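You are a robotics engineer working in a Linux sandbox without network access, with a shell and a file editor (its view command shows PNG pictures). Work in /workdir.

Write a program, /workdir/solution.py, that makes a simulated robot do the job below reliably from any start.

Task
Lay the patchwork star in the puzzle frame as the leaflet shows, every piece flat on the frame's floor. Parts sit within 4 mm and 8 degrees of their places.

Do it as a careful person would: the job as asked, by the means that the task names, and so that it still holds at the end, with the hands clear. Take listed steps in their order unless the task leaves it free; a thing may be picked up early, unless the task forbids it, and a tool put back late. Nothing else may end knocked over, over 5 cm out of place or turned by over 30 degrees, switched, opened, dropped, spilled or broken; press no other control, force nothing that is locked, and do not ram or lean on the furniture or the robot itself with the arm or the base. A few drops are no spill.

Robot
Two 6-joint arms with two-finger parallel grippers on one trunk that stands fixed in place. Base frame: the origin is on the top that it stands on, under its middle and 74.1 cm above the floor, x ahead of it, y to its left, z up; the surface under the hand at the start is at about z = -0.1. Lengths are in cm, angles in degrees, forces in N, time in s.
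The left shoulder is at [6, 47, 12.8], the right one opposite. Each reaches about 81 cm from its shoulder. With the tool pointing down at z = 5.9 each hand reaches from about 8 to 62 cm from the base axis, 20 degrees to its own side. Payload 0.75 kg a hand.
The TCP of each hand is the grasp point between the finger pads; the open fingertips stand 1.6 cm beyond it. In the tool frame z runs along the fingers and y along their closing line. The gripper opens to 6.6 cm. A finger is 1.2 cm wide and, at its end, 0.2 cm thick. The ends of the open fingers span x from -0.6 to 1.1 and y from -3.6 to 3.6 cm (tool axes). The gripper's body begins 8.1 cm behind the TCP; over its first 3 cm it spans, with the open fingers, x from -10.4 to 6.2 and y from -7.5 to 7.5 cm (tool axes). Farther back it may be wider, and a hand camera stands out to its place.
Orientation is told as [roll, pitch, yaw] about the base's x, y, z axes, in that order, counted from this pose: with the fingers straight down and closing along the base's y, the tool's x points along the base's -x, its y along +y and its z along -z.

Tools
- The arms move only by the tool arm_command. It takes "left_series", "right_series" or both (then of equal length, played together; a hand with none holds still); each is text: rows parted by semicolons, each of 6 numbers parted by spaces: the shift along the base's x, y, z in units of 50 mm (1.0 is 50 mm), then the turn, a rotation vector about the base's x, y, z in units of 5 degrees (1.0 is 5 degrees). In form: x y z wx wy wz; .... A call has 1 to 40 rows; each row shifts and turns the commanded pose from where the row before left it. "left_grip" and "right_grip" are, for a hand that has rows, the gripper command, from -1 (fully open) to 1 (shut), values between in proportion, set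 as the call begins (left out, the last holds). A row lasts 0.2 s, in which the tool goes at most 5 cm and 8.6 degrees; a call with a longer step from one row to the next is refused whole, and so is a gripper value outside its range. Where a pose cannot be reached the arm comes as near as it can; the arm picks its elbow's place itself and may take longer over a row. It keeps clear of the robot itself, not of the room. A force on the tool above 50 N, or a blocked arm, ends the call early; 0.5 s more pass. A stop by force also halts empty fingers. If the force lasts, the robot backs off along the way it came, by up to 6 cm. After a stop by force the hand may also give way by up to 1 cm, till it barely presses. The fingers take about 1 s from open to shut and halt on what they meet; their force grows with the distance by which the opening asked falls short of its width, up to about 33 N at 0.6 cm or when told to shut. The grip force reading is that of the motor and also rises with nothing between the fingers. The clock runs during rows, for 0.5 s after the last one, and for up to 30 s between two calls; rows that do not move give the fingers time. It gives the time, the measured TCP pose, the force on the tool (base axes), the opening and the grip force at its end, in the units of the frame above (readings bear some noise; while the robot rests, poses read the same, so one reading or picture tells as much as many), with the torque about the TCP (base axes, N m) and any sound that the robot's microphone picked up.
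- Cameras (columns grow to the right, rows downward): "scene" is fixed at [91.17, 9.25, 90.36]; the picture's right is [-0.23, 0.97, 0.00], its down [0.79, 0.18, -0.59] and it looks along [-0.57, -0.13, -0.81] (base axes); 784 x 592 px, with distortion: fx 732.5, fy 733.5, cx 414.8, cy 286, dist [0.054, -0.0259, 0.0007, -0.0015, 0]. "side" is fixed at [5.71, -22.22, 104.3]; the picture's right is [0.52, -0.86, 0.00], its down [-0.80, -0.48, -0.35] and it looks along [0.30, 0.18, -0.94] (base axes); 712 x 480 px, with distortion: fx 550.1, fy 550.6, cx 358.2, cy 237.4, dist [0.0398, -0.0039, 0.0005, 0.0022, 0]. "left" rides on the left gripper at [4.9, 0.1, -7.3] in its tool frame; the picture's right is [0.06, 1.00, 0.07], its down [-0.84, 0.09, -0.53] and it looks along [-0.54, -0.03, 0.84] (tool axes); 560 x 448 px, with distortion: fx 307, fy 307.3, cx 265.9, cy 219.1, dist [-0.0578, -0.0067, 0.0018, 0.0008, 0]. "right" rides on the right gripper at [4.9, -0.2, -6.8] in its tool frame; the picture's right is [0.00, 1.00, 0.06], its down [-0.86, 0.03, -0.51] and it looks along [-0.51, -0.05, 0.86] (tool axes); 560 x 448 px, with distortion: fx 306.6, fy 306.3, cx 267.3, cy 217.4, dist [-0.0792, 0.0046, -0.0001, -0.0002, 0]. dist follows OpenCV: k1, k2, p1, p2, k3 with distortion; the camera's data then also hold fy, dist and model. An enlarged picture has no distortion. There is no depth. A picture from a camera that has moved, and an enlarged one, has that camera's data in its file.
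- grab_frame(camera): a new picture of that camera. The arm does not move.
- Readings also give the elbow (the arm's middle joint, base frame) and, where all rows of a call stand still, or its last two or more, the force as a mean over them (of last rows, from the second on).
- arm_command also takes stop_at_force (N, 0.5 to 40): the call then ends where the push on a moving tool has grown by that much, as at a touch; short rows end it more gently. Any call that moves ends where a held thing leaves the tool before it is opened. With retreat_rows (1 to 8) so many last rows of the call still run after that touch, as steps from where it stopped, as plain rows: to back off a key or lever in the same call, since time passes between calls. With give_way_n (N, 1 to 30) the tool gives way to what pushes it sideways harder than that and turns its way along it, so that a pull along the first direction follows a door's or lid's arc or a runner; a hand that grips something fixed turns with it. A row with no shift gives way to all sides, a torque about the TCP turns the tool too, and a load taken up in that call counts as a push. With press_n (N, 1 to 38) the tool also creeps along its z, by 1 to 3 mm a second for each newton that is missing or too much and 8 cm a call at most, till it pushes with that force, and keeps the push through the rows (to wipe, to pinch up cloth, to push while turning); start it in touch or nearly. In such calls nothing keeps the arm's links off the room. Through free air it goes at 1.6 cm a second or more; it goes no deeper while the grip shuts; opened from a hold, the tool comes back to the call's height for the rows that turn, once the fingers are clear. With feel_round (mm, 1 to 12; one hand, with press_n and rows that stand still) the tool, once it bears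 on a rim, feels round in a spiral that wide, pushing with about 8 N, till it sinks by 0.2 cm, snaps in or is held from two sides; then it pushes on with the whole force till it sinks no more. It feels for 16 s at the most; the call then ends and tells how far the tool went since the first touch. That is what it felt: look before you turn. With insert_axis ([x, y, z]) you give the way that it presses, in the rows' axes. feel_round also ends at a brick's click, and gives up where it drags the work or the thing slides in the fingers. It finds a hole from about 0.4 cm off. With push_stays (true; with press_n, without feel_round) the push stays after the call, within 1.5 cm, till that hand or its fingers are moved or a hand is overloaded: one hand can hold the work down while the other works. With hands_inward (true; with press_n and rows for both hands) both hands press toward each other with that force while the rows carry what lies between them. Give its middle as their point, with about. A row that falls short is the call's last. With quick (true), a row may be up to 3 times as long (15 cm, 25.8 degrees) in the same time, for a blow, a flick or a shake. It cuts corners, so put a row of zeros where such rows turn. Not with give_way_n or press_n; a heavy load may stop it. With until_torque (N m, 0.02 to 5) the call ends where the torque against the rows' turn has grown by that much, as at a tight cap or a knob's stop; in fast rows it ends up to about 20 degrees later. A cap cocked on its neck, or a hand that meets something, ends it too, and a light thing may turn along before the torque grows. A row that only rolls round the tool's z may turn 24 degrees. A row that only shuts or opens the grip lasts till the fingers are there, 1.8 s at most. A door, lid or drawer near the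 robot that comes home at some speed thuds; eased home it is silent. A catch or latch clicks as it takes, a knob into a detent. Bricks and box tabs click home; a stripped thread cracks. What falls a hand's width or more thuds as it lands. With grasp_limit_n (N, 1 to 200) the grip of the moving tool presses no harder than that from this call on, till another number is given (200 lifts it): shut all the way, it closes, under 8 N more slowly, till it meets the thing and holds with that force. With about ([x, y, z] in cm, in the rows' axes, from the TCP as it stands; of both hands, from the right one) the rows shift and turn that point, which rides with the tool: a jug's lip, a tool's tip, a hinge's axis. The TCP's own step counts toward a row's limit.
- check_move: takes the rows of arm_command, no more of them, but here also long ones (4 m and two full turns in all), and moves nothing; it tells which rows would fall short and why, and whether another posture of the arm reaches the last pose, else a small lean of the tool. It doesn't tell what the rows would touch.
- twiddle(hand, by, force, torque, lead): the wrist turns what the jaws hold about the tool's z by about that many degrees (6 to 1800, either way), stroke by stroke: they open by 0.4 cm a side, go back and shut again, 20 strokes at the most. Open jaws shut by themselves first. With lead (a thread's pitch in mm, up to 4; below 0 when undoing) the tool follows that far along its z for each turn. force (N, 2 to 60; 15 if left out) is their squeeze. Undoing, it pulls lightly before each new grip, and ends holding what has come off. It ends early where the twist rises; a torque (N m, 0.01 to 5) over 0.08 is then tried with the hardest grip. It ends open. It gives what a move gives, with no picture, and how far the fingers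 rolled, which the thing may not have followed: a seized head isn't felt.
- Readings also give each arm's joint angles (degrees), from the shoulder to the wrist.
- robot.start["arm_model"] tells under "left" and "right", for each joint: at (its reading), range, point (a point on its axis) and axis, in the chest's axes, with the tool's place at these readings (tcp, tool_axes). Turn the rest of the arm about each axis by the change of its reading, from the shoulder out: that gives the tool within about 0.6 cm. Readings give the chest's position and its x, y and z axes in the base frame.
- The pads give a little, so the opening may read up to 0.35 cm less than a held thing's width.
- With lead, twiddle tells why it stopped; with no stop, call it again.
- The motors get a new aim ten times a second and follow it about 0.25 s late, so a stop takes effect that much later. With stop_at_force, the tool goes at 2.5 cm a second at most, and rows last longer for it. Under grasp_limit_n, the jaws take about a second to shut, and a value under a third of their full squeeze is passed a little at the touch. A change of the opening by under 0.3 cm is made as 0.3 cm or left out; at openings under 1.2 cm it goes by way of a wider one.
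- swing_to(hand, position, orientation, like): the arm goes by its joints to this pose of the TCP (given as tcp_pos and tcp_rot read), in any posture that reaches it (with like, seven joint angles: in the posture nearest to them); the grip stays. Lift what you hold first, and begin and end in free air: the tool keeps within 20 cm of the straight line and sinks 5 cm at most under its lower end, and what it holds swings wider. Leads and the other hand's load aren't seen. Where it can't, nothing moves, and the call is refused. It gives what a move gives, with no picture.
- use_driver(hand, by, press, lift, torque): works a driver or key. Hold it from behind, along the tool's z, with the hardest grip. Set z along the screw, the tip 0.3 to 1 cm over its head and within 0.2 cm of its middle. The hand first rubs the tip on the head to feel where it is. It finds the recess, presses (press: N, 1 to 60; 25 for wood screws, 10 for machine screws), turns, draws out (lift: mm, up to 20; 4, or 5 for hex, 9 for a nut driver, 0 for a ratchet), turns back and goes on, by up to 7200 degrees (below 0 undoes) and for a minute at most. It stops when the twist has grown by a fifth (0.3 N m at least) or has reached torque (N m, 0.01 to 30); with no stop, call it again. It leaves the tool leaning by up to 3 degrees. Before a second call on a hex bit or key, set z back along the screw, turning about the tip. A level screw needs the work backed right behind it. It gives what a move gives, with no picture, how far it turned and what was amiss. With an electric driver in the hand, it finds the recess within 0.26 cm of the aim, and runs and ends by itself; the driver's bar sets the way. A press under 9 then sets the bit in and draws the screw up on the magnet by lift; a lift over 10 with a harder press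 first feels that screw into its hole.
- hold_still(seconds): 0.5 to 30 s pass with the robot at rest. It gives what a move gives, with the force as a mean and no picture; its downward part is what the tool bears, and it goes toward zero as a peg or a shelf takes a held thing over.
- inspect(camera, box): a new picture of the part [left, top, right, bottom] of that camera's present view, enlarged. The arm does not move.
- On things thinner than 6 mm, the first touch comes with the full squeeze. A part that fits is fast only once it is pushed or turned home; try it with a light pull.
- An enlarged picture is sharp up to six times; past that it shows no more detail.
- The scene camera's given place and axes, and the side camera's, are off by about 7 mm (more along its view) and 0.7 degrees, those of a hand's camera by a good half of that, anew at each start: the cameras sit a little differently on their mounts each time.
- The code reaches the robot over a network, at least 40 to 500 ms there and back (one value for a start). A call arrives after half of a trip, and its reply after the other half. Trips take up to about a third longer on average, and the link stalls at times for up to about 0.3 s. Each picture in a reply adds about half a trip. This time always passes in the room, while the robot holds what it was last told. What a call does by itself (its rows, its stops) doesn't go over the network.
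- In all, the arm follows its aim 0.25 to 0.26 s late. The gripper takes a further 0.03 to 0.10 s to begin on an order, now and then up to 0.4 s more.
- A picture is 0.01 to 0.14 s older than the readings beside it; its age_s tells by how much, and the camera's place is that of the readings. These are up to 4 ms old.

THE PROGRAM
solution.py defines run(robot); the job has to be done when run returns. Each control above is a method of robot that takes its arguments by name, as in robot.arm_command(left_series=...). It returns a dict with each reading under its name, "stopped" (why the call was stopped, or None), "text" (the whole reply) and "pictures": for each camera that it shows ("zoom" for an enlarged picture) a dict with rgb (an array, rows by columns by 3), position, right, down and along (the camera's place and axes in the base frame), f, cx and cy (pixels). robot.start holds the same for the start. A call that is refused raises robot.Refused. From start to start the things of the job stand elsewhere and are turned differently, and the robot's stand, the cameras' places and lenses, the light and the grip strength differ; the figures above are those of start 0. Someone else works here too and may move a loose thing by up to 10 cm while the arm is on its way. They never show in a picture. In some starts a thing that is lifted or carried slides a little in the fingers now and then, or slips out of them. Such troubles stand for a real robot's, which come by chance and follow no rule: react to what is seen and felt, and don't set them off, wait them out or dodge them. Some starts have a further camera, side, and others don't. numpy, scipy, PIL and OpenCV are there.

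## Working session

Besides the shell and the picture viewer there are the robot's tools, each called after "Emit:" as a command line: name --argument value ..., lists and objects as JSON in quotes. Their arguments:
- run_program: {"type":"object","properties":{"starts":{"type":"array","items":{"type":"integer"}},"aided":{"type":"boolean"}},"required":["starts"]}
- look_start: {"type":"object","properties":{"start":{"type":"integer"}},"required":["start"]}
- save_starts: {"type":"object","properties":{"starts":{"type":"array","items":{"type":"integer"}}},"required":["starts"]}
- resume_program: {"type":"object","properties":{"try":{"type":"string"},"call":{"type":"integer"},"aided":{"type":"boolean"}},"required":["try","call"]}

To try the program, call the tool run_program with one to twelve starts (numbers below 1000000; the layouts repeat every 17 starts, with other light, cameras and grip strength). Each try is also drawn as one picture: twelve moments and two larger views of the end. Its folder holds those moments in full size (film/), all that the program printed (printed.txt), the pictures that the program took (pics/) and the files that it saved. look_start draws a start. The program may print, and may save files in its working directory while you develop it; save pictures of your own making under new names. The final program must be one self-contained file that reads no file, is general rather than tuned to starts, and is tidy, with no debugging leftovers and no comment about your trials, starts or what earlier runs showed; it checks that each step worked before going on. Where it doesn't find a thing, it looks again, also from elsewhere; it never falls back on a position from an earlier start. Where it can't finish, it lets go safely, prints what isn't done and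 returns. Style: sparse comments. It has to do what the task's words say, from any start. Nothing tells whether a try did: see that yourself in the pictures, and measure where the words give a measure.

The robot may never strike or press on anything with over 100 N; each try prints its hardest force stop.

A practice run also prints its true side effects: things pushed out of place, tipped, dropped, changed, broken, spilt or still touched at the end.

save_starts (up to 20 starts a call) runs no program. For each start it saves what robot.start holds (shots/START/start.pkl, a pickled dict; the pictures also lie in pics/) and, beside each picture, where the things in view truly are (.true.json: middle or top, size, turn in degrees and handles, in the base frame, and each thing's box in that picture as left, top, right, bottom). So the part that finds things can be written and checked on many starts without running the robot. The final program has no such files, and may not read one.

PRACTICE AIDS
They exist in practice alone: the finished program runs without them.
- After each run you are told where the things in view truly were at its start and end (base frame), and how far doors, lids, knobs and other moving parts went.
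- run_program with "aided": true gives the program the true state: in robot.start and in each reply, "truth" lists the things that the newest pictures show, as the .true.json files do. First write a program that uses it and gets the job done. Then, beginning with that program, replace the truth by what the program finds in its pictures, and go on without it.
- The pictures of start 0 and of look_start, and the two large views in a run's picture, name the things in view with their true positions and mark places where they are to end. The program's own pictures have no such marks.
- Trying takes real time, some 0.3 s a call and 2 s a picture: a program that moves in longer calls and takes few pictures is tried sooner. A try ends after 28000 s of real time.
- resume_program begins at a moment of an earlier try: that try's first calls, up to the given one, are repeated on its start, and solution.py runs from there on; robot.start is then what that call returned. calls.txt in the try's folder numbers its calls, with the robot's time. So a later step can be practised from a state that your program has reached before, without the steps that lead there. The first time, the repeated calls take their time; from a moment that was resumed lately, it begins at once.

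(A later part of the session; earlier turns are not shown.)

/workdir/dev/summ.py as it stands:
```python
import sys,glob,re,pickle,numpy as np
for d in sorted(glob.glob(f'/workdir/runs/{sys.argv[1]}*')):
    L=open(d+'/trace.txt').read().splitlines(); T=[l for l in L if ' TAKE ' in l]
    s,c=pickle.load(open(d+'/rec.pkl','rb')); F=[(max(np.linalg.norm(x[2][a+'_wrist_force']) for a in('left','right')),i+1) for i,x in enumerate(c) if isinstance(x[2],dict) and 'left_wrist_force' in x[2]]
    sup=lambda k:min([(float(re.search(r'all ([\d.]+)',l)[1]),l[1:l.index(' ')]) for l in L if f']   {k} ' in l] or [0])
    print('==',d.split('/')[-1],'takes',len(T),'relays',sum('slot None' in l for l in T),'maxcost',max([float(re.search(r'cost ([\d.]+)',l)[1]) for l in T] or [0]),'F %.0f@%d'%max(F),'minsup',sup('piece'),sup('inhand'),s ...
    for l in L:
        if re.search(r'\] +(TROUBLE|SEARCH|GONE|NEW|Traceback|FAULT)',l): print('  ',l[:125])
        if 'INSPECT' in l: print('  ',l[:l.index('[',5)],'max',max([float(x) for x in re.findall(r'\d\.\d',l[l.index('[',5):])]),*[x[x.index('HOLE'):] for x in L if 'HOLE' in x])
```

Emit:
run_program --starts '[26,27,28,29,30,31,32,33,34,35,36,37]'

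```text
start 26: the program ran to its end; ended at 1622 s after 841 calls; force stops 0; side effects: none; picture: runs/019_start26/film.png
truly, at the start (base frame, cm): puzzle frame middle [36.7, 5.5, 0.7], turned -88.0 degrees; large square middle [40.7, -19.3, 1.5], turned 122.0 degrees; red triangle middle [16.5, 24.9, 1.1], turned -124.0 degrees; red triangle middle [36.0, 43.8, 1.5], turned -89.0 degrees; red triangle middle [30.7, 27.5, 1.5], turned 2.0 degrees; red triangle middle [46.1, 33.6, 1.5], turned -120.0 degrees; blue triangle middle [38.5, 36.3, 1.5], turned 158.0 degrees; blue triangle middle [47.6, 26.0, 1.5], turned -27.0 degrees; blue triangle middle [44.4, -28.2, 1.5], turned -98.0 degrees; blue triangle middle [42.4, -34.9, 1.5], turned 106.0 degrees; large triangle middle [9.1, -31.3, 1.1], turned -160.0 degrees; large triangle middle [26.7, -33.6, 1.5], turned -49.0 degrees; large triangle middle [28.4, -16.1, 1.5], turned 75.0 degrees; large triangle middle [33.4, -30.2, 1.5], turned -50.0 degrees; small square middle [28.5, 35.0, 1.5], turned 173.0 degrees; small square middle [38.7, 23.6, 1.5], turned 0.0 degrees
truly, at the end (base frame, cm): puzzle frame middle [36.4, 5.7, 0.7], turned -88.0 degrees; large square middle [36.4, 5.6, 2.6], turned 92.0 degrees; red triangle middle [29.3, 3.0, 2.6], turned 91.0 degrees; red triangle middle [43.5, 8.5, 2.6], turned -87.0 degrees; red triangle middle [33.5, 12.8, 2.6], turned 2.0 degrees; red triangle middle [39.2, -1.5, 2.6], turned -178.0 degrees; blue triangle middle [29.0, 7.9, 2.6], turned -177.0 degrees; blue triangle middle [38.6, 13.0, 2.6], turned 92.0 degrees; blue triangle middle [34.1, -1.7, 2.6], turned -87.0 degrees; blue triangle middle [43.7, 3.4, 2.6], turned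 2.0 degrees; large triangle middle [45.9, 6.1, 2.6], turned -43.0 degrees; large triangle middle [26.8, 5.3, 2.6], turned 138.0 degrees; large triangle middle [35.8, 15.2, 2.6], turned 47.0 degrees; large triangle middle [36.8, -3.9, 2.6], turned -133.0 degrees; small square middle [28.8, 12.6, 2.6], turned -178.0 degrees; small square middle [29.4, -1.8, 2.6], turned 2.0 degrees
The star is laid.

start 27: the program ran to its end; ended at 1398 s after 711 calls; force stops 0; side effects: none; picture: runs/019_start27/film.png
truly, at the start (base frame, cm): puzzle frame middle [35.6, -5.2, 1.1], turned -100.0 degrees; large square middle [40.5, -28.5, 1.9], turned 98.0 degrees; red triangle middle [42.0, 24.1, 1.9], turned 126.0 degrees; red triangle middle [36.8, 24.4, 1.9], turned 86.0 degrees; red triangle middle [27.0, 35.0, 1.9], turned -106.0 degrees; red triangle middle [40.6, -46.3, 1.9], turned 98.0 degrees; blue triangle middle [16.4, 11.8, 1.4], turned -87.0 degrees; blue triangle middle [33.0, 32.9, 1.9], turned 149.0 degrees; blue triangle middle [46.4, 16.9, 1.9], turned -22.0 degrees; blue triangle middle [43.9, -39.8, 1.9], turned -123.0 degrees; large triangle middle [8.8, -19.4, 1.4], turned 58.0 degrees; large triangle middle [8.7, -30.6, 1.4], turned 167.0 degrees; large triangle middle [31.0, -30.1, 1.9], turned -11.0 degrees; large triangle middle [25.3, -42.3, 1.9], turned 26.0 degrees; small square middle [27.7, 25.6, 1.9], turned -139.0 degrees; small square middle [33.8, 16.4, 1.9], turned 108.0 degrees
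truly, at the end (base frame, cm): puzzle frame middle [35.5, -4.9, 1.1], turned -99.0 degrees; large square middle [35.4, -4.9, 2.8], turned 81.0 degrees; red triangle middle [34.2, 2.5, 2.8], turned -9.0 degrees; red triangle middle [28.1, -6.2, 2.8], turned 81.0 degrees; red triangle middle [43.0, -3.8, 2.8], turned -98.0 degrees; red triangle middle [36.8, -12.3, 2.8], turned 171.0 degrees; blue triangle middle [32.0, -11.5, 2.8], turned -99.0 degrees; blue triangle middle [28.8, -1.4, 2.8], turned 169.0 degrees; blue triangle middle [38.8, 1.8, 2.8], turned 82.0 degrees; blue triangle middle [42.2, -8.4, 2.8], turned -9.0 degrees; large triangle middle [36.8, 4.5, 2.8], turned 36.0 degrees; large triangle middle [34.0, -14.2, 2.8], turned -144.0 degrees; large triangle middle [44.8, -6.5, 2.8], turned -54.0 degrees; large triangle middle [26.2, -3.5, 2.8], turned 126.0 degrees; small square middle [27.4, -10.7, 2.8], turned -99.0 degrees; small square middle [29.6, 3.2, 2.8], turned 81.0 degrees
The star is laid.

start 28: the program ran to its end; ended at 1511 s after 733 calls; force stops 0; side effects: none; picture: runs/019_start28/film.png
truly, at the start (base frame, cm): puzzle frame middle [36.0, 1.9, 0.7], turned -175.0 degrees; large square middle [46.0, -27.2, 1.5], turned -125.0 degrees; red triangle middle [42.9, 22.4, 1.5], turned -102.0 degrees; red triangle middle [43.9, 30.2, 1.5], turned 148.0 degrees; red triangle middle [30.4, 38.5, 1.5], turned -67.0 degrees; red triangle middle [45.7, -44.2, 1.5], turned 81.0 degrees; blue triangle middle [29.1, 21.3, 1.5], turned -7.0 degrees; blue triangle middle [22.3, 39.0, 1.5], turned 62.0 degrees; blue triangle middle [34.7, 29.3, 1.5], turned 8.0 degrees; blue triangle middle [46.1, -37.6,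 1.5], turned -118.0 degrees; large triangle middle [20.8, -26.2, 1.0], turned -31.0 degrees; large triangle middle [27.3, -40.5, 1.5], turned -35.0 degrees; large triangle middle [33.6, -29.6, 1.5], turned -141.0 degrees; large triangle middle [35.9, -38.9, 1.5], turned -79.0 degrees; small square middle [23.1, 29.8, 1.5], turned -179.0 degrees; small square middle [35.2, 22.7, 1.5], turned 69.0 degrees
truly, at the end (base frame, cm): puzzle frame middle [35.9, 2.1, 0.7], turned -174.0 degrees; large square middle [35.9, 2.2, 2.4], turned -84.0 degrees; red triangle middle [42.3, 5.0, 2.4], turned -84.0 degrees; red triangle middle [29.5, -0.8, 2.4], turned 95.0 degrees; red triangle middle [32.9, 8.5, 2.4], turned 6.0 degrees; red triangle middle [38.8, -4.4, 2.4], turned -174.0 degrees; blue triangle middle [29.1, 3.7, 2.4], turned -174.0 degrees; blue triangle middle [37.5, 9.0, 2.4], turned 94.0 degrees; blue triangle middle [42.8, 0.6, 2.4], turned 6.0 degrees; blue triangle middle [34.3, -4.7, 2.4], turned -85.0 degrees; large triangle middle [34.8, 10.9, 2.4], turned 50.0 degrees; large triangle middle [27.2, 1.3, 2.4], turned 141.0 degrees; large triangle middle [44.7, 2.9, 2.4], turned -39.0 degrees; large triangle middle [36.6, -6.7, 2.4], turned -130.0 degrees; small square middle [28.6, 8.1, 2.4], turned -174.0 degrees; small square middle [29.9, -5.2, 2.4], turned 96.0 degrees
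The star is laid.

start 29: the program ran to its end; ended at 2069 s after 1061 calls; force stops 0; side effects: none; picture: runs/019_start29/film.png
truly, at the start (base frame, cm): puzzle frame middle [41.5, -9.2, 0.1], turned -106.0 degrees; large square middle [47.0, -34.2, 0.9], turned 25.0 degrees; red triangle middle [27.7, 32.7, 0.9], turned 127.0 degrees; red triangle middle [40.8, 29.6, 0.9], turned -116.0 degrees; red triangle middle [48.3, 13.5, 0.9], turned -137.0 degrees; red triangle middle [51.0, -49.4, 0.9], turned -67.0 degrees; blue triangle middle [29.8, 13.9, 0.9], turned 46.0 degrees; blue triangle middle [37.3, 23.7, 0.9], turned 168.0 degrees; blue triangle middle [47.5, 21.6, 0.9], turned -161.0 degrees; blue triangle middle [51.5, -41.0, 0.9], turned -82.0 degrees; large triangle middle [14.5, -23.1, 0.4], turned 136.0 degrees; large triangle middle [29.8, -47.8, 0.9], turned 111.0 degrees; large triangle middle [37.2, -34.3, 0.9], turned -154.0 degrees; large triangle middle [36.0, -46.5, 0.9], turned 161.0 degrees; small square middle [29.0, 21.5, 0.9], turned 9.0 degrees; small square middle [36.7, 13.5, 0.9], turned 75.0 degrees
truly, at the end (base frame, cm): puzzle frame middle [40.8, -9.2, 0.1], turned -105.0 degrees; large square middle [40.8, -9.4, 1.7], turned -15.0 degrees; red triangle middle [34.2, -9.6, 1.7], turned 76.0 degrees; red triangle middle [47.6, -8.9, 1.7], turned -104.0 degrees; red triangle middle [40.4, -2.5, 1.7], turned -15.0 degrees; red triangle middle [41.3, -16.0, 1.7], turned 165.0 degrees; blue triangle middle [44.6, -3.6, 1.7], turned 74.0 degrees; blue triangle middle [35.2, -5.4, 1.7], turned 165.0 degrees; blue triangle middle [46.4, -13.0, 1.7], turned -15.0 degrees; blue triangle middle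 [37.0, -14.8, 1.7], turned -105.0 degrees; large triangle middle [32.7, -7.1, 1.7], turned 121.0 degrees; large triangle middle [42.9, -1.0, 1.7], turned 30.0 degrees; large triangle middle [38.6, -17.4, 1.7], turned -150.0 degrees; large triangle middle [49.0, -11.5, 1.7], turned -60.0 degrees; small square middle [33.0, -13.7, 1.7], turned -15.0 degrees; small square middle [36.4, -1.4, 1.7], turned 75.0 degrees
The star is laid.

start 30: the program ran to its end; ended at 1395 s after 739 calls; force stops 0; side effects: none; picture: runs/019_start30/film.png
truly, at the start (base frame, cm): puzzle frame middle [38.0, 0.9, 0.5], turned -85.0 degrees; large square middle [40.2, -19.9, 1.3], turned 90.0 degrees; red triangle middle [25.9, 38.1, 1.3], turned -105.0 degrees; red triangle middle [33.3, 33.8, 1.3], turned 38.0 degrees; red triangle middle [32.2, 37.9, 1.3], turned 99.0 degrees; red triangle middle [44.5, -37.6, 1.3], turned -71.0 degrees; blue triangle middle [12.1, 21.0, 0.8], turned -35.0 degrees; blue triangle middle [46.1, 22.8, 1.3], turned -54.0 degrees; blue triangle middle [40.9, 30.1, 1.3], turned 39.0 degrees; blue triangle middle [44.2, -29.8, 1.3], turned -103.0 degrees; large triangle middle [9.2, -19.4, 0.8], turned 122.0 degrees; large triangle middle [20.7, -35.5, 1.3], turned 120.0 degrees; large triangle middle [29.2, -22.3, 1.3], turned 146.0 degrees; large triangle middle [33.4, -35.8, 1.3], turned -56.0 degrees; small square middle [22.6, 31.0, 1.3], turned 27.0 degrees; small square middle [36.6, 20.7, 1.3], turned -35.0 degrees
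truly, at the end (base frame, cm): puzzle frame middle [37.9, 1.0, 0.5], turned -86.0 degrees; large square middle [37.9, 1.1, 2.2], turned 95.0 degrees; red triangle middle [31.3, -1.9, 2.2], turned 94.0 degrees; red triangle middle [35.0, 7.5, 2.2], turned 4.0 degrees; red triangle middle [44.4, 3.8, 2.2], turned -85.0 degrees; red triangle middle [40.7, -5.5, 2.2], turned -176.0 degrees; blue triangle middle [31.0, 2.8, 2.2], turned -176.0 degrees; blue triangle middle [44.6, -0.6, 2.2], turned 4.0 degrees; blue triangle middle [39.5, 7.9, 2.2], turned 94.0 degrees; blue triangle middle [36.1, -5.9, 2.2], turned -86.0 degrees; large triangle middle [29.0, 0.3, 2.2], turned 140.0 degrees; large triangle middle [46.7, 1.6, 2.2], turned -41.0 degrees; large triangle middle [37.0, 9.9, 2.2], turned 49.0 degrees; large triangle middle [38.4, -7.9, 2.2], turned -131.0 degrees; small square middle [30.7, 7.2, 2.2], turned 4.0 degrees; small square middle [31.7, -6.2, 2.2], turned 4.0 degrees
The star is laid.

start 31: the program ran to its end; ended at 1439 s after 736 calls; force stops 0; side effects: none; picture: runs/019_start31/film.png
truly, at the start (base frame, cm): puzzle frame middle [39.2, 1.5, 0.7], turned -174.0 degrees; large square middle [46.1, -20.4, 1.6], turned 96.0 degrees; red triangle middle [24.1, 35.9, 1.6], turned -88.0 degrees; red triangle middle [35.5, 31.0, 1.6], turned -88.0 degrees; red triangle middle [27.2, 20.5, 1.6], turned 3.0 degrees; red triangle middle [47.7, -35.2, 1.6], turned 95.0 degrees; blue triangle middle [44.4, 21.9, 1.6], turned 96.0 degrees; blue triangle middle [31.9, 37.3, 1.6], turned 81.0 degrees; blue triangle middle [41.2, 28.6, 1.6], turned 121.0 degrees; blue triangle middle [48.5, -30.4, 1.6], turned -164.0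 degrees; large triangle middle [14.9, -31.9, 1.0], turned 175.0 degrees; large triangle middle [26.7, -32.9, 1.6], turned 163.0 degrees; large triangle middle [31.4, -24.6, 1.6], turned -166.0 degrees; large triangle middle [33.4, -34.8, 1.6], turned 107.0 degrees; small square middle [24.1, 27.8, 1.6], turned 19.0 degrees; small square middle [36.5, 19.9, 1.6], turned 179.0 degrees
truly, at the end (base frame, cm): puzzle frame middle [39.0, 1.5, 0.7], turned -175.0 degrees; large square middle [39.0, 1.3, 2.5], turned 95.0 degrees; red triangle middle [32.3, -1.5, 2.5], turned 95.0 degrees; red triangle middle [45.8, 4.4, 2.5], turned -84.0 degrees; red triangle middle [36.0, 8.2, 2.5], turned 5.0 degrees; red triangle middle [41.9, -5.3, 2.5], turned -175.0 degrees; blue triangle middle [40.8, 8.6, 2.5], turned 95.0 degrees; blue triangle middle [46.2, -0.2, 2.5], turned 5.0 degrees; blue triangle middle [31.9, 3.3, 2.5], turned -175.0 degrees; blue triangle middle [37.3, -5.7, 2.5], turned -85.0 degrees; large triangle middle [48.2, 2.2, 2.5], turned -40.0 degrees; large triangle middle [29.8, 0.9, 2.5], turned 140.0 degrees; large triangle middle [39.8, -7.7, 2.5], turned -130.0 degrees; large triangle middle [38.1, 10.6, 2.5], turned 50.0 degrees; small square middle [31.5, 7.8, 2.5], turned 5.0 degrees; small square middle [32.7, -6.1, 2.5], turned -175.0 degrees
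The star is laid.

start 32: the program ran to its end; ended at 1776 s after 834 calls; force stops 0; side effects: none; picture: runs/019_start32/film.png
truly, at the start (base frame, cm): puzzle frame middle [36.2, -11.5, 0.9], turned 7.0 degrees; large square middle [45.2, -32.4, 1.7], turned 92.0 degrees; red triangle middle [35.9, 22.7, 1.7], turned -88.0 degrees; red triangle middle [47.2, 21.2, 1.7], turned 173.0 degrees; red triangle middle [44.0, 13.8, 1.7], turned 132.0 degrees; red triangle middle [46.5, -49.4, 1.7], turned 126.0 degrees; blue triangle middle [27.3, 13.9, 1.7], turned 109.0 degrees; blue triangle middle [35.5, 30.0, 1.7], turned 146.0 degrees; blue triangle middle [26.3, 30.4, 1.7], turned -21.0 degrees; blue triangle middle [48.9, -41.6, 1.7], turned -88.0 degrees; large triangle middle [28.7, -36.0, 1.7], turned -35.0 degrees; large triangle middle [30.3, -47.8, 1.7], turned -62.0 degrees; large triangle middle [32.2, -34.4, 1.7], turned 137.0 degrees; large triangle middle [36.3, -47.8, 1.7], turned -34.0 degrees; small square middle [27.7, 21.4, 1.7], turned 92.0 degrees; small square middle [37.9, 14.0, 1.7], turned 153.0 degrees
truly, at the end (base frame, cm): puzzle frame middle [35.9, -11.5, 0.9], turned 7.0 degrees; large square middle [35.9, -11.5, 2.7], turned 97.0 degrees; red triangle middle [29.2, -14.8, 2.7], turned 97.0 degrees; red triangle middle [42.7, -8.2, 2.7], turned -83.0 degrees; red triangle middle [32.6, -4.8, 2.7], turned 7.0 degrees; red triangle middle [39.1, -18.3, 2.7], turned -173.0 degrees; blue triangle middle [43.4, -13.1, 2.7], turned 6.0 degrees; blue triangle middle [28.6, -9.9, 2.7], turned -174.0 degrees; blue triangle middle [37.5, -4.1, 2.7], turned 96.0 degrees; blue triangle middle [34.3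, -18.9, 2.7], turned -83.0 degrees; large triangle middle [34.5, -2.2, 2.7], turned 52.0 degrees; large triangle middle [36.9, -20.9, 2.7], turned -128.0 degrees; large triangle middle [26.6, -12.8, 2.7], turned 142.0 degrees; large triangle middle [45.3, -10.3, 2.7], turned -38.0 degrees; small square middle [28.0, -5.3, 2.7], turned 97.0 degrees; small square middle [42.1, -3.6, 2.7], turned -173.0 degrees
The star is laid.

start 33: the program ran to its end; ended at 1774 s after 851 calls; force stops 0; side effects: none; picture: runs/019_start33/film.png
truly, at the start (base frame, cm): puzzle frame middle [37.1, -4.1, 1.0], turned 17.0 degrees; large square middle [40.5, -32.6, 1.8], turned -121.0 degrees; red triangle middle [27.5, 35.7, 1.8], turned -47.0 degrees; red triangle middle [37.0, 24.1, 1.8], turned -163.0 degrees; red triangle middle [42.9, 16.4, 1.8], turned -88.0 degrees; red triangle middle [36.4, 18.9, 1.8], turned -17.0 degrees; blue triangle middle [28.5, 18.6, 1.8], turned 26.0 degrees; blue triangle middle [37.0, 31.0, 1.8], turned -175.0 degrees; blue triangle middle [44.0, 26.0, 1.8], turned -60.0 degrees; blue triangle middle [44.0, -43.2, 1.8], turned -145.0 degrees; large triangle middle [21.1, -35.4, 1.8], turned 108.0 degrees; large triangle middle [25.2, -48.7, 1.8], turned 1.0 degrees; large triangle middle [29.9, -31.3, 1.8], turned 66.0 degrees; large triangle middle [30.0, -47.2, 1.8], turned 144.0 degrees; small square middle [12.3, 16.4, 1.3], turned 60.0 degrees; small square middle [37.5, -45.6, 1.8], turned 32.0 degrees
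truly, at the end (base frame, cm): puzzle frame middle [36.6, -3.6, 1.0], turned 15.0 degrees; large square middle [36.7, -3.6, 2.6], turned -165.0 degrees; red triangle middle [31.0, -7.4, 2.6], turned 105.0 degrees; red triangle middle [40.5, -9.2, 2.6], turned -165.0 degrees; red triangle middle [42.3, 0.2, 2.6], turned -75.0 degrees; red triangle middle [32.8, 2.0, 2.6], turned 15.0 degrees; blue triangle middle [36.1, -10.3, 2.6], turned -76.0 degrees; blue triangle middle [29.9, -3.2, 2.6], turned -165.0 degrees; blue triangle middle [37.1, 3.2, 2.6], turned 105.0 degrees; blue triangle middle [43.5, -4.0, 2.6], turned 13.0 degrees; large triangle middle [34.3, 4.5, 2.6], turned 60.0 degrees; large triangle middle [28.4, -5.9, 2.6], turned 150.0 degrees; large triangle middle [44.8, -1.3, 2.6], turned -30.0 degrees; large triangle middle [39.0, -11.8, 2.6], turned -120.0 degrees; small square middle [28.8, 0.9, 2.6], turned 15.0 degrees; small square middle [32.1, -11.4, 2.6], turned 15.0 degrees
The star is laid.

start 34: the program ran to its end; ended at 1475 s after 794 calls; force stops 0; side effects: none; picture: runs/019_start34/film.png
truly, at the start (base frame, cm): puzzle frame middle [35.3, 1.4, 1.0], turned -97.0 degrees; large square middle [45.9, -27.2, 1.7], turned 55.0 degrees; red triangle middle [40.6, 36.1, 1.7], turned -97.0 degrees; red triangle middle [39.1, 30.1, 1.7], turned 160.0 degrees; red triangle middle [50.5, 20.5, 1.7], turned -95.0 degrees; red triangle middle [41.1, -40.2, 1.7], turned -83.0 degrees; blue triangle middle [30.4, 21.7, 1.7], turned 140.0 degrees; blue triangle middle [30.3, 37.2, 1.7], turned -35.0 degrees; blue triangle middle [47.7, 28.2, 1.7], turned -120.0 degrees; blue triangle middle [49.8, -35.1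, 1.7], turned -115.0 degrees; large triangle middle [29.6, -21.4, 1.7], turned 141.0 degrees; large triangle middle [14.2, -23.8, 1.2], turned -40.0 degrees; large triangle middle [34.6, -24.4, 1.7], turned 76.0 degrees; large triangle middle [34.1, -37.1, 1.7], turned 175.0 degrees; small square middle [14.3, 24.9, 1.2], turned 13.0 degrees; small square middle [42.1, 20.6, 1.7], turned -153.0 degrees
truly, at the end (base frame, cm): puzzle frame middle [34.9, 2.0, 1.0], turned -99.0 degrees; large square middle [34.8, 1.9, 2.5], turned 81.0 degrees; red triangle middle [33.8, 8.5, 2.5], turned -9.0 degrees; red triangle middle [28.3, 0.8, 2.5], turned 80.0 degrees; red triangle middle [41.5, 3.0, 2.5], turned -99.0 degrees; red triangle middle [36.0, -4.6, 2.5], turned 170.0 degrees; blue triangle middle [29.1, 5.1, 2.5], turned 170.0 degrees; blue triangle middle [38.1, 7.8, 2.5], turned 80.0 degrees; blue triangle middle [31.8, -4.0, 2.5], turned -100.0 degrees; blue triangle middle [40.7, -1.3, 2.5], turned -9.0 degrees; large triangle middle [26.7, 3.4, 2.5], turned 125.0 degrees; large triangle middle [36.1, 10.2, 2.5], turned 36.0 degrees; large triangle middle [43.1, 0.5, 2.5], turned -54.0 degrees; large triangle middle [33.6, -6.3, 2.5], turned -144.0 degrees; small square middle [27.7, -3.2, 2.5], turned -10.0 degrees; small square middle [42.1, 7.1, 2.5], turned 170.0 degrees
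The star is laid.

start 35: the program ran to its end; ended at 1427 s after 786 calls; force stops 0; side effects: none; picture: runs/019_start35/film.png
truly, at the start (base frame, cm): puzzle frame middle [41.1, 4.3, 0.4], turned 107.0 degrees; large square middle [47.8, -20.0, 1.2], turned 6.0 degrees; red triangle middle [27.5, 25.2, 1.2], turned 170.0 degrees; red triangle middle [35.0, 36.1, 1.2], turned 71.0 degrees; red triangle middle [45.6, 26.0, 1.2], turned 171.0 degrees; red triangle middle [48.9, -33.7, 1.2], turned 78.0 degrees; blue triangle middle [21.6, 41.1, 1.2], turned 31.0 degrees; blue triangle middle [35.7, 43.1, 1.2], turned -92.0 degrees; blue triangle middle [42.3, 35.3, 1.2], turned -123.0 degrees; blue triangle middle [34.0, 29.0, 1.2], turned 43.0 degrees; large triangle middle [30.9, -18.5, 1.2], turned -58.0 degrees; large triangle middle [29.4, -34.3, 1.2], turned 160.0 degrees; large triangle middle [36.5, -20.8, 1.2], turned -38.0 degrees; large triangle middle [35.9, -33.1, 1.2], turned 152.0 degrees; small square middle [26.0, 33.1, 1.2], turned -179.0 degrees; small square middle [43.0, -34.8, 1.2], turned 167.0 degrees
truly, at the end (base frame, cm): puzzle frame middle [40.4, 4.0, 0.4], turned 108.0 degrees; large square middle [40.4, 4.0, 2.0], turned 18.0 degrees; red triangle middle [34.9, -0.1, 2.0], turned 109.0 degrees; red triangle middle [36.3, 9.5, 2.0], turned 18.0 degrees; red triangle middle [45.8, 8.2, 2.0], turned -72.0 degrees; red triangle middle [44.5, -1.4, 2.0], turned -162.0 degrees; blue triangle middle [40.5, 10.9, 2.0], turned 107.0 degrees; blue triangle middle [47.2, 4.0, 2.0], turned 17.0 degrees; blue triangle middle [33.6, 4.1, 2.0], turned -162.0 degrees; blue triangle middle [40.2, -2.8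, 2.0], turned -72.0 degrees; large triangle middle [43.2, -4.0, 2.0], turned -117.0 degrees; large triangle middle [37.6, 12.1, 2.0], turned 63.0 degrees; large triangle middle [48.5, 6.8, 2.0], turned -27.0 degrees; large triangle middle [32.3, 1.4, 2.0], turned 153.0 degrees; small square middle [32.3, 8.2, 2.0], turned -162.0 degrees; small square middle [36.3, -4.0, 2.0], turned -162.0 degrees
The star is laid.

start 36: the program ran to its end; ended at 1524 s after 845 calls; force stops 0; side effects: none; picture: runs/019_start36/film.png
truly, at the start (base frame, cm): puzzle frame middle [32.8, -2.3, 0.8], turned -85.0 degrees; large square middle [44.2, -30.2, 1.6], turned 94.0 degrees; red triangle middle [26.3, 20.1, 1.6], turned -95.0 degrees; red triangle middle [44.5, 28.8, 1.6], turned -171.0 degrees; red triangle middle [46.7, 18.8, 1.6], turned -171.0 degrees; red triangle middle [47.8, -45.3, 1.6], turned 99.0 degrees; blue triangle middle [27.8, 35.8, 1.6], turned -16.0 degrees; blue triangle middle [33.8, 36.7, 1.6], turned -171.0 degrees; blue triangle middle [35.9, 25.5, 1.6], turned 135.0 degrees; blue triangle middle [47.8, -38.7, 1.6], turned -78.0 degrees; large triangle middle [26.7, -31.4, 1.6], turned 122.0 degrees; large triangle middle [25.2, -41.8, 1.6], turned 143.0 degrees; large triangle middle [37.1, -28.7, 1.6], turned -47.0 degrees; large triangle middle [36.1, -42.6, 1.6], turned -40.0 degrees; small square middle [26.3, 27.5, 1.6], turned -40.0 degrees; small square middle [38.5, 17.1, 1.6], turned 27.0 degrees
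truly, at the end (base frame, cm): puzzle frame middle [32.6, -1.9, 0.8], turned -86.0 degrees; large square middle [32.6, -2.1, 2.7], turned 94.0 degrees; red triangle middle [29.5, 4.9, 2.7], turned 4.0 degrees; red triangle middle [25.5, -5.0, 2.7], turned 94.0 degrees; red triangle middle [39.8, 1.2, 2.7], turned -86.0 degrees; red triangle middle [35.7, -9.1, 2.7], turned -175.0 degrees; blue triangle middle [40.2, -3.9, 2.7], turned 4.0 degrees; blue triangle middle [25.1, 0.1, 2.7], turned -176.0 degrees; blue triangle middle [34.7, 5.3, 2.7], turned 94.0 degrees; blue triangle middle [30.6, -9.5, 2.7], turned -86.0 degrees; large triangle middle [31.8, 7.6, 2.7], turned 48.0 degrees; large triangle middle [22.9, -2.5, 2.7], turned 139.0 degrees; large triangle middle [33.3, -11.6, 2.7], turned -131.0 degrees; large triangle middle [42.3, -1.2, 2.7], turned -41.0 degrees; small square middle [24.8, 4.9, 2.7], turned 4.0 degrees; small square middle [39.4, 5.9, 2.7], turned 4.0 degrees
The star is laid.

start 37: the program ran to its end; ended at 1962 s after 1019 calls; force stops 0; side effects: none; picture: runs/019_start37/film.png
truly, at the start (base frame, cm): puzzle frame middle [26.4, 1.2, 0.3], turned -151.0 degrees; large square middle [41.6, -21.0, 1.1], turned 91.0 degrees; blue triangle middle [44.3, 19.7, 1.1], turned -85.0 degrees; blue triangle middle [36.4, 37.2, 1.1], turned 91.0 degrees; blue triangle middle [44.9, 27.1, 1.1], turned 116.0 degrees; blue triangle middle [44.0, -31.4, 1.1], turned -126.0 degrees; red triangle middle [28.9, 40.2, 1.1], turned 159.0 degrees; red triangle middle [28.9, 25.3, 1.1], turned 76.0 degrees; red triangle middle [38.0, 31.8, 1.1], turned 0.0 degrees; red triangle middle [42.4, -37.2, 1.1], turned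 86.0 degrees; large triangle middle [22.4, -25.2, 1.1], turned 164.0 degrees; large triangle middle [12.0, -32.1, 0.6], turned 132.0 degrees; large triangle middle [29.9, -21.9, 1.1], turned 127.0 degrees; large triangle middle [32.5, -36.9, 1.1], turned -76.0 degrees; small square middle [28.4, 31.8, 1.1], turned -165.0 degrees; small square middle [35.7, 24.6, 1.1], turned 68.0 degrees
truly, at the end (base frame, cm): puzzle frame middle [26.4, 2.4, 0.3], turned -151.0 degrees; large square middle [26.4, 2.3, 1.9], turned 119.0 degrees; blue triangle middle [30.9, 7.4, 1.9], turned -61.0 degrees; blue triangle middle [21.4, 6.8, 1.9], turned 30.0 degrees; blue triangle middle [22.0, -2.7, 1.9], turned 120.0 degrees; blue triangle middle [31.4, -2.1, 1.9], turned -151.0 degrees; red triangle middle [19.8, 1.2, 1.9], turned -151.0 degrees; red triangle middle [25.2, 9.0, 1.9], turned 120.0 degrees; red triangle middle [33.1, 3.6, 1.9], turned 29.0 degrees; red triangle middle [27.8, -4.2, 1.9], turned -60.0 degrees; large triangle middle [19.1, -1.8, 1.9], turned 164.0 degrees; large triangle middle [33.8, 6.5, 1.9], turned -16.0 degrees; large triangle middle [22.3, 9.7, 1.9], turned 74.0 degrees; large triangle middle [30.6, -5.0, 1.9], turned -106.0 degrees; small square middle [17.8, 4.8, 1.9], turned -151.0 degrees; small square middle [28.9, 11.0, 1.9], turned 29.0 degrees
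The star is laid.
```

```bash
cd /workdir && python dev/summ.py 019 | cut -c1-230; grep -c SURPRISE runs/019*/trace.txt | tr '\n' ' '; ls runs/019_start26
```

```text
== 019_start26 takes 22 relays 2 maxcost 2.98 F 9@695 minsup (0.93, '98') (0.77, '436') (0.95, '839') first red pieces 17 [841 1622s] real 1556 cpu 41 pics 157
   [839 1611s] INSPECT True  max 2.9 HOLE 1.7
== 019_start27 takes 18 relays 0 maxcost 1.73 F 8@328 minsup (0.9, '72') (0.83, '518') (0.89, '227') first red pieces 16 [711 1398s] real 1380 cpu 37 pics 138
   [500 968s] SEARCH blue [15.43 13.37  1.21]
   [502 974s]   NEW blue (15.28 12.45 0.90 y-87 t0.0)
   [710 1389s] INSPECT True  max 2.5 HOLE 1.5
== 019_start28 takes 19 relays 0 maxcost 1.98 F 8@338 minsup (0.89, '522') (0.64, '181') (0.92, '563') first red pieces 17 [733 1511s] real 1448 cpu 37 pics 144
   [732 1502s] INSPECT True  max 2.3 HOLE 1.5
== 019_start29 takes 32 relays 7 maxcost 3.23 F 9@169 minsup (0.74, '162') (0.73, '166') (0.91, '403') first red pieces 17 [1061 2069s] real 1892 cpu 52 pics 204
   [68 196s] TROUBLE the piece is not where it was
   [75 216s]   GONE green (44.86 -48.57 0.50 y15 t0.3)
   [75 216s]   NEW green (43.20 -43.50 0.49 y12 t0.3)
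   [840 1668s] TROUBLE the left arm was stopped: stopped in row 9 (left hand): the held thing left the tool; the commanded pose 
   [846 1682s] SEARCH blue [29.77 13.34  0.07]
   [848 1687s]   NEW blue (29.42 15.03 0.27 y57 t0.0)
   [1060 2060s] INSPECT True  max 2.8 HOLE 1.4
== 019_start30 takes 18 relays 1 maxcost 2.4 F 9@449 minsup (0.92, '137') (0.87, '425') (0.93, '189') first red pieces 17 [739 1395s] real 1365 cpu 38 pics 140
   [737 1385s] INSPECT True  max 2.6 HOLE 1.3
== 019_start31 takes 20 relays 1 maxcost 3.14 F 9@646 minsup (0.88, '66') (0.86, '570') (0.91, '140') first red pieces 17 [736 1439s] real 1416 cpu 37 pics 148
   [338 685s] TROUBLE the piece is not where it was
   [345 706s]   NEW white (21.17 1.24 0.74 y7 t0.0)
   [345 706s]   GONE white (19.96 -5.05 0.70 y-0 t0.0)
   [735 1430s] INSPECT True  max 2.2 HOLE 1.6
== 019_start32 takes 23 relays 4 maxcost 2.65 F 9@461 minsup (0.95, '734') (0.67, '80') (0.93, '80') first red pieces 17 [834 1775s] real 1653 cpu 40 pics 163
   [833 1768s] INSPECT True  max 2.6 HOLE 1.6
== 019_start33 takes 23 relays 1 maxcost 2.5 F 9@736 minsup (0.92, '452') (0.7, '609') (0.86, '548') first red pieces 17 [851 1774s] real 1691 cpu 40 pics 163
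   [66 196s] TROUBLE the piece is not where it was
   [73 216s]   NEW green (5.04 16.01 0.56 y56 t0.1)
   [73 216s]   GONE green (12.26 16.69 0.71 y59 t0.1)
   [850 1765s] INSPECT True  max 2.5 HOLE 1.0
== 019_start34 takes 22 relays 0 maxcost 1.89 F 9@363 minsup (0.95, '341') (0.83, '699') (0.93, '777') first red pieces 17 [794 1475s] real 1390 cpu 37 pics 157
   [793 1466s] INSPECT True  max 2.6 HOLE 0.9
== 019_start35 takes 22 relays 3 maxcost 2.49 F 9@664 minsup (0.96, '618') (0.53, '517') (0.84, '141') first red pieces 17 [786 1427s] real 1394 cpu 39 pics 153
   [294 548s] TROUBLE the piece is not where it was
   [301 566s]   GONE white (34.53 -21.12 0.81 y-39 t0.0)
   [301 566s]   NEW white (27.56 -19.75 0.84 y-40 t0.0)
   [784 1417s] INSPECT True  max 2.4 HOLE 1.4
== 019_start36 takes 19 relays 0 maxcost 1.68 F 16@761 minsup (0.9, '528') (0.55, '793') (0.8, '723') first red pieces 17 [845 1524s] real 1557 cpu 41 pics 158
   [803 1436s] TROUBLE the piece does not go down into its place
   [843 1514s] INSPECT True  max 3.0 HOLE 1.3
== 019_start37 takes 27 relays 0 maxcost 0.82 F 6@480 minsup (0.96, '873') (0.91, '885') (0.96, '938') first blue pieces 17 [1019 1962s] real 1865 cpu 46 pics 209
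   [76 214s] TROUBLE the frame is not where it was
   [83 227s] TROUBLE the frame is not where it was
   [90 240s] TROUBLE the frame is not where it was
   [120 292s] TROUBLE the frame is not where it was
   [127 305s] TROUBLE the frame is not where it was
   [134 318s] TROUBLE the frame is not where it was
   [164 370s] TROUBLE the frame is not where it was
   [171 384s] TROUBLE the frame is not where it was
   [178 397s] TROUBLE the frame is not where it was
   [209 450s] TROUBLE the frame is not where it was
   [216 464s] TROUBLE the frame is not where it was
   [223 477s] TROUBLE the frame is not where it was
   [256 534s] TROUBLE the frame is not where it was
   [263 548s] TROUBLE the frame is not where it was
   [270 562s] TROUBLE the frame is not where it was
   [298 611s] TROUBLE the frame is not where it was
   [1017 1951s] INSPECT True  max 2.2 HOLE 1.4
runs/019_start26/trace.txt:0 runs/019_start27/trace.txt:0 runs/019_start28/trace.txt:0 runs/019_start29/trace.txt:0 runs/019_start30/trace.txt:0 runs/019_start31/trace.txt:0 runs/019_start32/trace.txt:0 runs/019_start33/trace.txt:0 runs/019_start34/trace.txt:0 runs/019_start35/trace.txt:0 runs/019_start36/trace.txt:0 runs/019_start37/trace.txt:0 calls.txt
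film
film.png
pics
printed.txt
rec.pkl
solution.py
trace.txt
```

```bash
cd /workdir && ls runs/019_start26/film; cat runs/019_start26/printed.txt | cut -c1-200; cat dev/show.py dev/sheet.py; awk -F'[][ ]' '$2>=60 && $2<=105' runs/019_start37/trace.txt | grep -v '^\[[0-9]* [0-9]*s\]     [a-z]* (' | cut -c1-170
```

```text
00_0s.png
01_44s.png
02_103s.png
03_174s.png
04_250s.png
05_389s.png
06_540s.png
07_835s.png
08_978s.png
09_1145s.png
10_1415s.png
11_1622s.png
The star is laid.
"""show.py RUN call [call ...] : draws the fits made on the pictures of those calls"""
import sys
from replay import *
from sheet import sheet
def collect(run,calls,g=None):
    g=g or program(run); old=g['fit']; got={}
    def fit(view,spreads,others,cell,*a,**k):
        r=old(view,spreads,others,cell,*a,**k); i=g['fake'].i
        if i in calls:
            if i not in got: got[i]=np.clip(view.rgb,0,255).astype(np.uint8).copy()
            im=got[i]; m=(view.clear>0.5).astype(np.uint8); im[(m-cv2.erode(m,np.ones((3,3))))>0]=(255,0,255)
            for b,e in r[0].items():
                if e.count:
                    for p,ok in zip(view.project(g['apply'](b.pose,e.local*cell)),e.good):
                        cv2.circle(im,tuple(int(v) for v in np.round(p*16)),12,(0,255,255) if ok else (255,0,0),-1,cv2.LINE_AA,4)
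        return r
    g['fit']=fit; replay(run,max(calls),g); ims=[]
    for c in calls:
        im=got[c] if c in got else next(iter(g['fake'].reply(c-1)['pictures'].values()))['rgb']
        cv2.putText(im,str(c),(5,440),0,.6,(255,255,0),1,cv2.LINE_AA); ims.append(im)
    return g,ims
def room_image(job):
    r=job.planner.room; im=np.zeros(r.table.shape+(3,),np.uint8); im[r.depth<-1]=(70,70,70); im[r.low]=(140,140,140); im[r.table]=(0,170,0); im[r.depth>0]//=2; im[r.depth>0,0]+=90
    for b in [job.scene.frame]+job.scene.pieces:
        cv2.polylines(im,[((b.footprint(job.scene.cell)-r.grid.low)/r.grid.step)[:,::-1].astype(np.int32)],True,(255,255,255))
    out=np.zeros((448,560,3),np.uint8); out[:im.shape[0],:im.shape[1]]=im[::-1,::-1]; return out
if __name__=='__main__':
    calls=[int(c) for c in sys.argv[2:] if c.isdigit()]; g,ims=collect(sys.argv[1],calls,program() if 'new' in sys.argv else None)
    if 'room' in sys.argv: ims.append(room_image(g['_G']['job']))
    sheet(ims,'../tmp/a.png',cols=min(3,len(ims)) if len(ims)!=4 else 2,scale=1 if len(ims)>2 else 1.4)
import sys,pickle,cv2,numpy as np
def sheet(ims,out='tmp/a.png',cols=3,scale=1):
    if scale: ims=[cv2.resize(i,(int(560*scale),int(448*scale)),interpolation=cv2.INTER_AREA if scale<=1 else cv2.INTER_CUBIC) for i in ims]
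    while len(ims)%cols: ims.append(ims[0]*0)
    cv2.imwrite(out,np.vstack([np.hstack(ims[i:i+cols]) for i in range(0,len(ims),cols)])[...,::-1])
if __name__=='__main__':
    L=pickle.load(open(sys.argv[1]+'/log.pkl','rb'))
    P=[e for e in L if e[0] in('pic','zoom')]
    sheet([P[i][3]['rgb'] for i in eval(sys.argv[2])],cols=int(sys.argv[3]) if len(sys.argv)>3 else 3,scale=float(sys.argv[4]) if len(sys.argv)>4 else 1)
[61 189s] TAKE green left (36.01 24.60 0.35 y68 t0.1) -> (29.06 9.79 1.49 y29 t0.0) slot 0 cost 0.20 yaw 0 lean 0 
[65 195s]   piece sup 1.00 n56 sides 4 all 1.00 n56 [-0.5 -0.7 -0.1 -0.1  0.1 -0. ]
[66 197s]     settle True 1 [-1.2 -0.2 -1.5 -0.4 -0.2  0.1] [-0.6, 0.1, 1.1]
[70 204s]     settle True 4 [ 0.7 -0.   0.5 -0.3 -0.2 -0.1] [0.4, 0.4, 0.9]
[72 206s]   piece sup 1.00 n54 sides 4 all 1.00 n54 [-1.5  0.3  0.5  0.6 -0.1  0.4]
[72 206s]   held 1.04 knob [ 0.3  0.3 -0.7] axis [0.5 0.5]
[76 214s]   inhand sup 1.00 n55 sides 4 all 1.00 n55 [ 0.2 -0.2 -0.1  0.   0.3  0.7] knob [ 0.4  0.2 -0.9] axis [0.3 0.5]
[76 214s]   frame l  False sup 1.00 n29 sides 3 all 1.00 n29
[76 214s] TROUBLE the frame is not where it was
[76 214s] RECOVER 1 green
[80 221s]   inhand sup 1.00 n55 sides 4 all 1.00 n55 [ 0.2 -0.  -0.3 -0.  -0.1 -0.1] knob [ 0.7  0.2 -1.2] axis [0.4 0.5]
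[80 221s]   frame l  True sup 1.00 n144 sides 8 all 1.00 n144 [-0.7  0.1 -0.1 -0.   0.1 -0.1] cell 4.185 (26.62 1.28 1.30 y29 t0.0)
[83 227s]   inhand sup 1.00 n54 sides 4 all 1.00 n54 [-0.2 -0.1  0.   0.   0.2  0.3] knob [ 0.5  0.1 -1.2] axis [0.1 0.6]
[83 227s]   frame l  False sup 1.00 n28 sides 2 all 1.00 n28
[83 227s] TROUBLE the frame is not where it was
[83 227s] RECOVER 2 green
[87 234s]   inhand sup 1.00 n55 sides 4 all 1.00 n55 [ 0.2  0.  -0.2 -0.  -0.1 -0.2] knob [ 0.7  0.1 -1.4] axis [0.2 0.5]
[87 234s]   frame l  True sup 1.00 n144 sides 8 all 1.00 n144 [ 0.1  0.   0.1 -0.   0.  -0. ] cell 4.185 (26.62 1.28 1.31 y29 t0.0)
[90 240s]   inhand sup 1.00 n54 sides 4 all 1.00 n54 [-0.1 -0.   0.1  0.   0.2  0.2] knob [ 0.5  0.1 -1.3] axis [0.  0.5]
[90 240s]   frame l  False sup 1.00 n25 sides 2 all 1.00 n25
[90 240s] TROUBLE the frame is not where it was
[90 240s] RECOVER 3 green
[95 250s]   inhand sup 1.00 n54 sides 4 all 1.00 n54 [-0.1  0.  -0.1 -0.   0.1 -0.8] knob [ 0.4  0.1 -1.4] axis [-0.1  0.5]
[98 256s]     settle True 1 [ 0.  -0.8 -0.8 -0.2 -0.2 -0.1] [-1.3, 0.6, 4.5]
[100 261s]     settle True 0 [ 0.5 -1.3  1.  -0.3 -0.1 -0.1] [-0.1, 0.9, -2.1]
[104 266s] LAID green moved [ 0.3  0.6 -1.8 -0.8 -0.1 -0.5] off [163.49  11.62   0.04  39.08] from aim 161.6 clear 172.6 open 17 known 17  frame 
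```

```bash
cd /workdir/dev && rm -f ../tmp/a.png; python show.py 019_start37 76 298 305 ; grep -h ' frame [lr] ' ../runs/019*/trace.txt | sed -E 's/.* all [0-9.]+ n([0-9]+).*/\1/' | sort -n | head -60 | tr '\n' ' '; awk -F'[][ ]' '$2>=294 && $2<=325' ../runs/019_start37/trace.txt | cut -c1-170
```

```text
25 26 26 27 27 27 28 28 28 28 28 29 29 29 29 29 30 31 31 34 41 41 43 49 52 53 53 53 55 57 58 58 62 63 65 66 67 68 70 71 72 75 76 76 77 77 79 79 80 82 83 84 85 86 87 88 88 89 92 92 [294 603s]   piece sup 1.00 n53 sides 4 all 1.00 n53 [-0.2 -0.3  0.3  0.5 -0.   0.1]
[294 603s]   held 1.04 knob [-0.4  0.3 -0.2] axis [0.5 0.7]
[298 611s]   inhand sup 1.00 n52 sides 4 all 1.00 n52 [ 0.1 -0.1 -0.1  0.   0.4  0.5] knob [-0.4  0.2 -0.3] axis [0.1 0.8]
[298 611s]   frame l  False sup 1.00 n29 sides 2 all 1.00 n29
[298 611s] TROUBLE the frame is not where it was
[298 611s] RECOVER 1 green
[302 618s]   inhand sup 1.00 n53 sides 4 all 1.00 n53 [-0.   0.1 -0.3 -0.1 -0.2  4.6] knob [-0.4  0.2 -0.5] axis [0.2 0.7]
[302 618s]   frame l  True sup 1.00 n137 sides 8 all 1.00 n137 [-0.1  0.3 -0.  -0.   0.  -0. ] cell 4.194 (26.71 1.30 1.28 y29 t0.0)
[305 624s]   inhand sup 1.00 n54 sides 4 all 1.00 n54 [-0.1 -0.1  0.   0.   0.3  0.5] knob [-0.5  0.1 -0.5] axis [-0.1  0.7]
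[305 624s]   frame l  True sup 0.99 n68 sides 3 all 0.99 n68 [ 1.3 -0.1  0.5 -0.  -0.   0.2] cell 4.194 (26.65 1.25 1.23 y29 t0.0)
[306 626s]     settle True 1 [-0.3 -0.6  0.4 -0.4 -0.2  0.3] [-0.1, 1.0, 0.6]
[308 628s]   inhand sup 1.00 n54 sides 4 all 1.00 n54 [ 0.  -0.   0.   0.   0.2  0.2] knob [-0.6  0.1 -0.5] axis [-0.3  0.7]
[308 628s]   frame l  True sup 1.00 n31 sides 3 all 1.00 n31 [ 0.1 -0.3  0.7  0.1  0.   0. ] cell 4.198 (26.65 1.27 1.21 y29 t0.0)
[308 628s]   gap 106.8
[312 634s]     settle True 4 [-0.4 -0.1  0.9 -0.5 -0.5  0.1] [1.9, -1.4, -0.3]
[315 638s]     settle True 2 [-0.5  0.1  1.  -0.2 -0.3  0.1] [0.0, 2.8, 4.7]
[323 647s]     settle False 8 [-1.1 -0.6 -1.2 -1.2 -1.1 -0.2] [-0.1, -2.4, -1.1]
```

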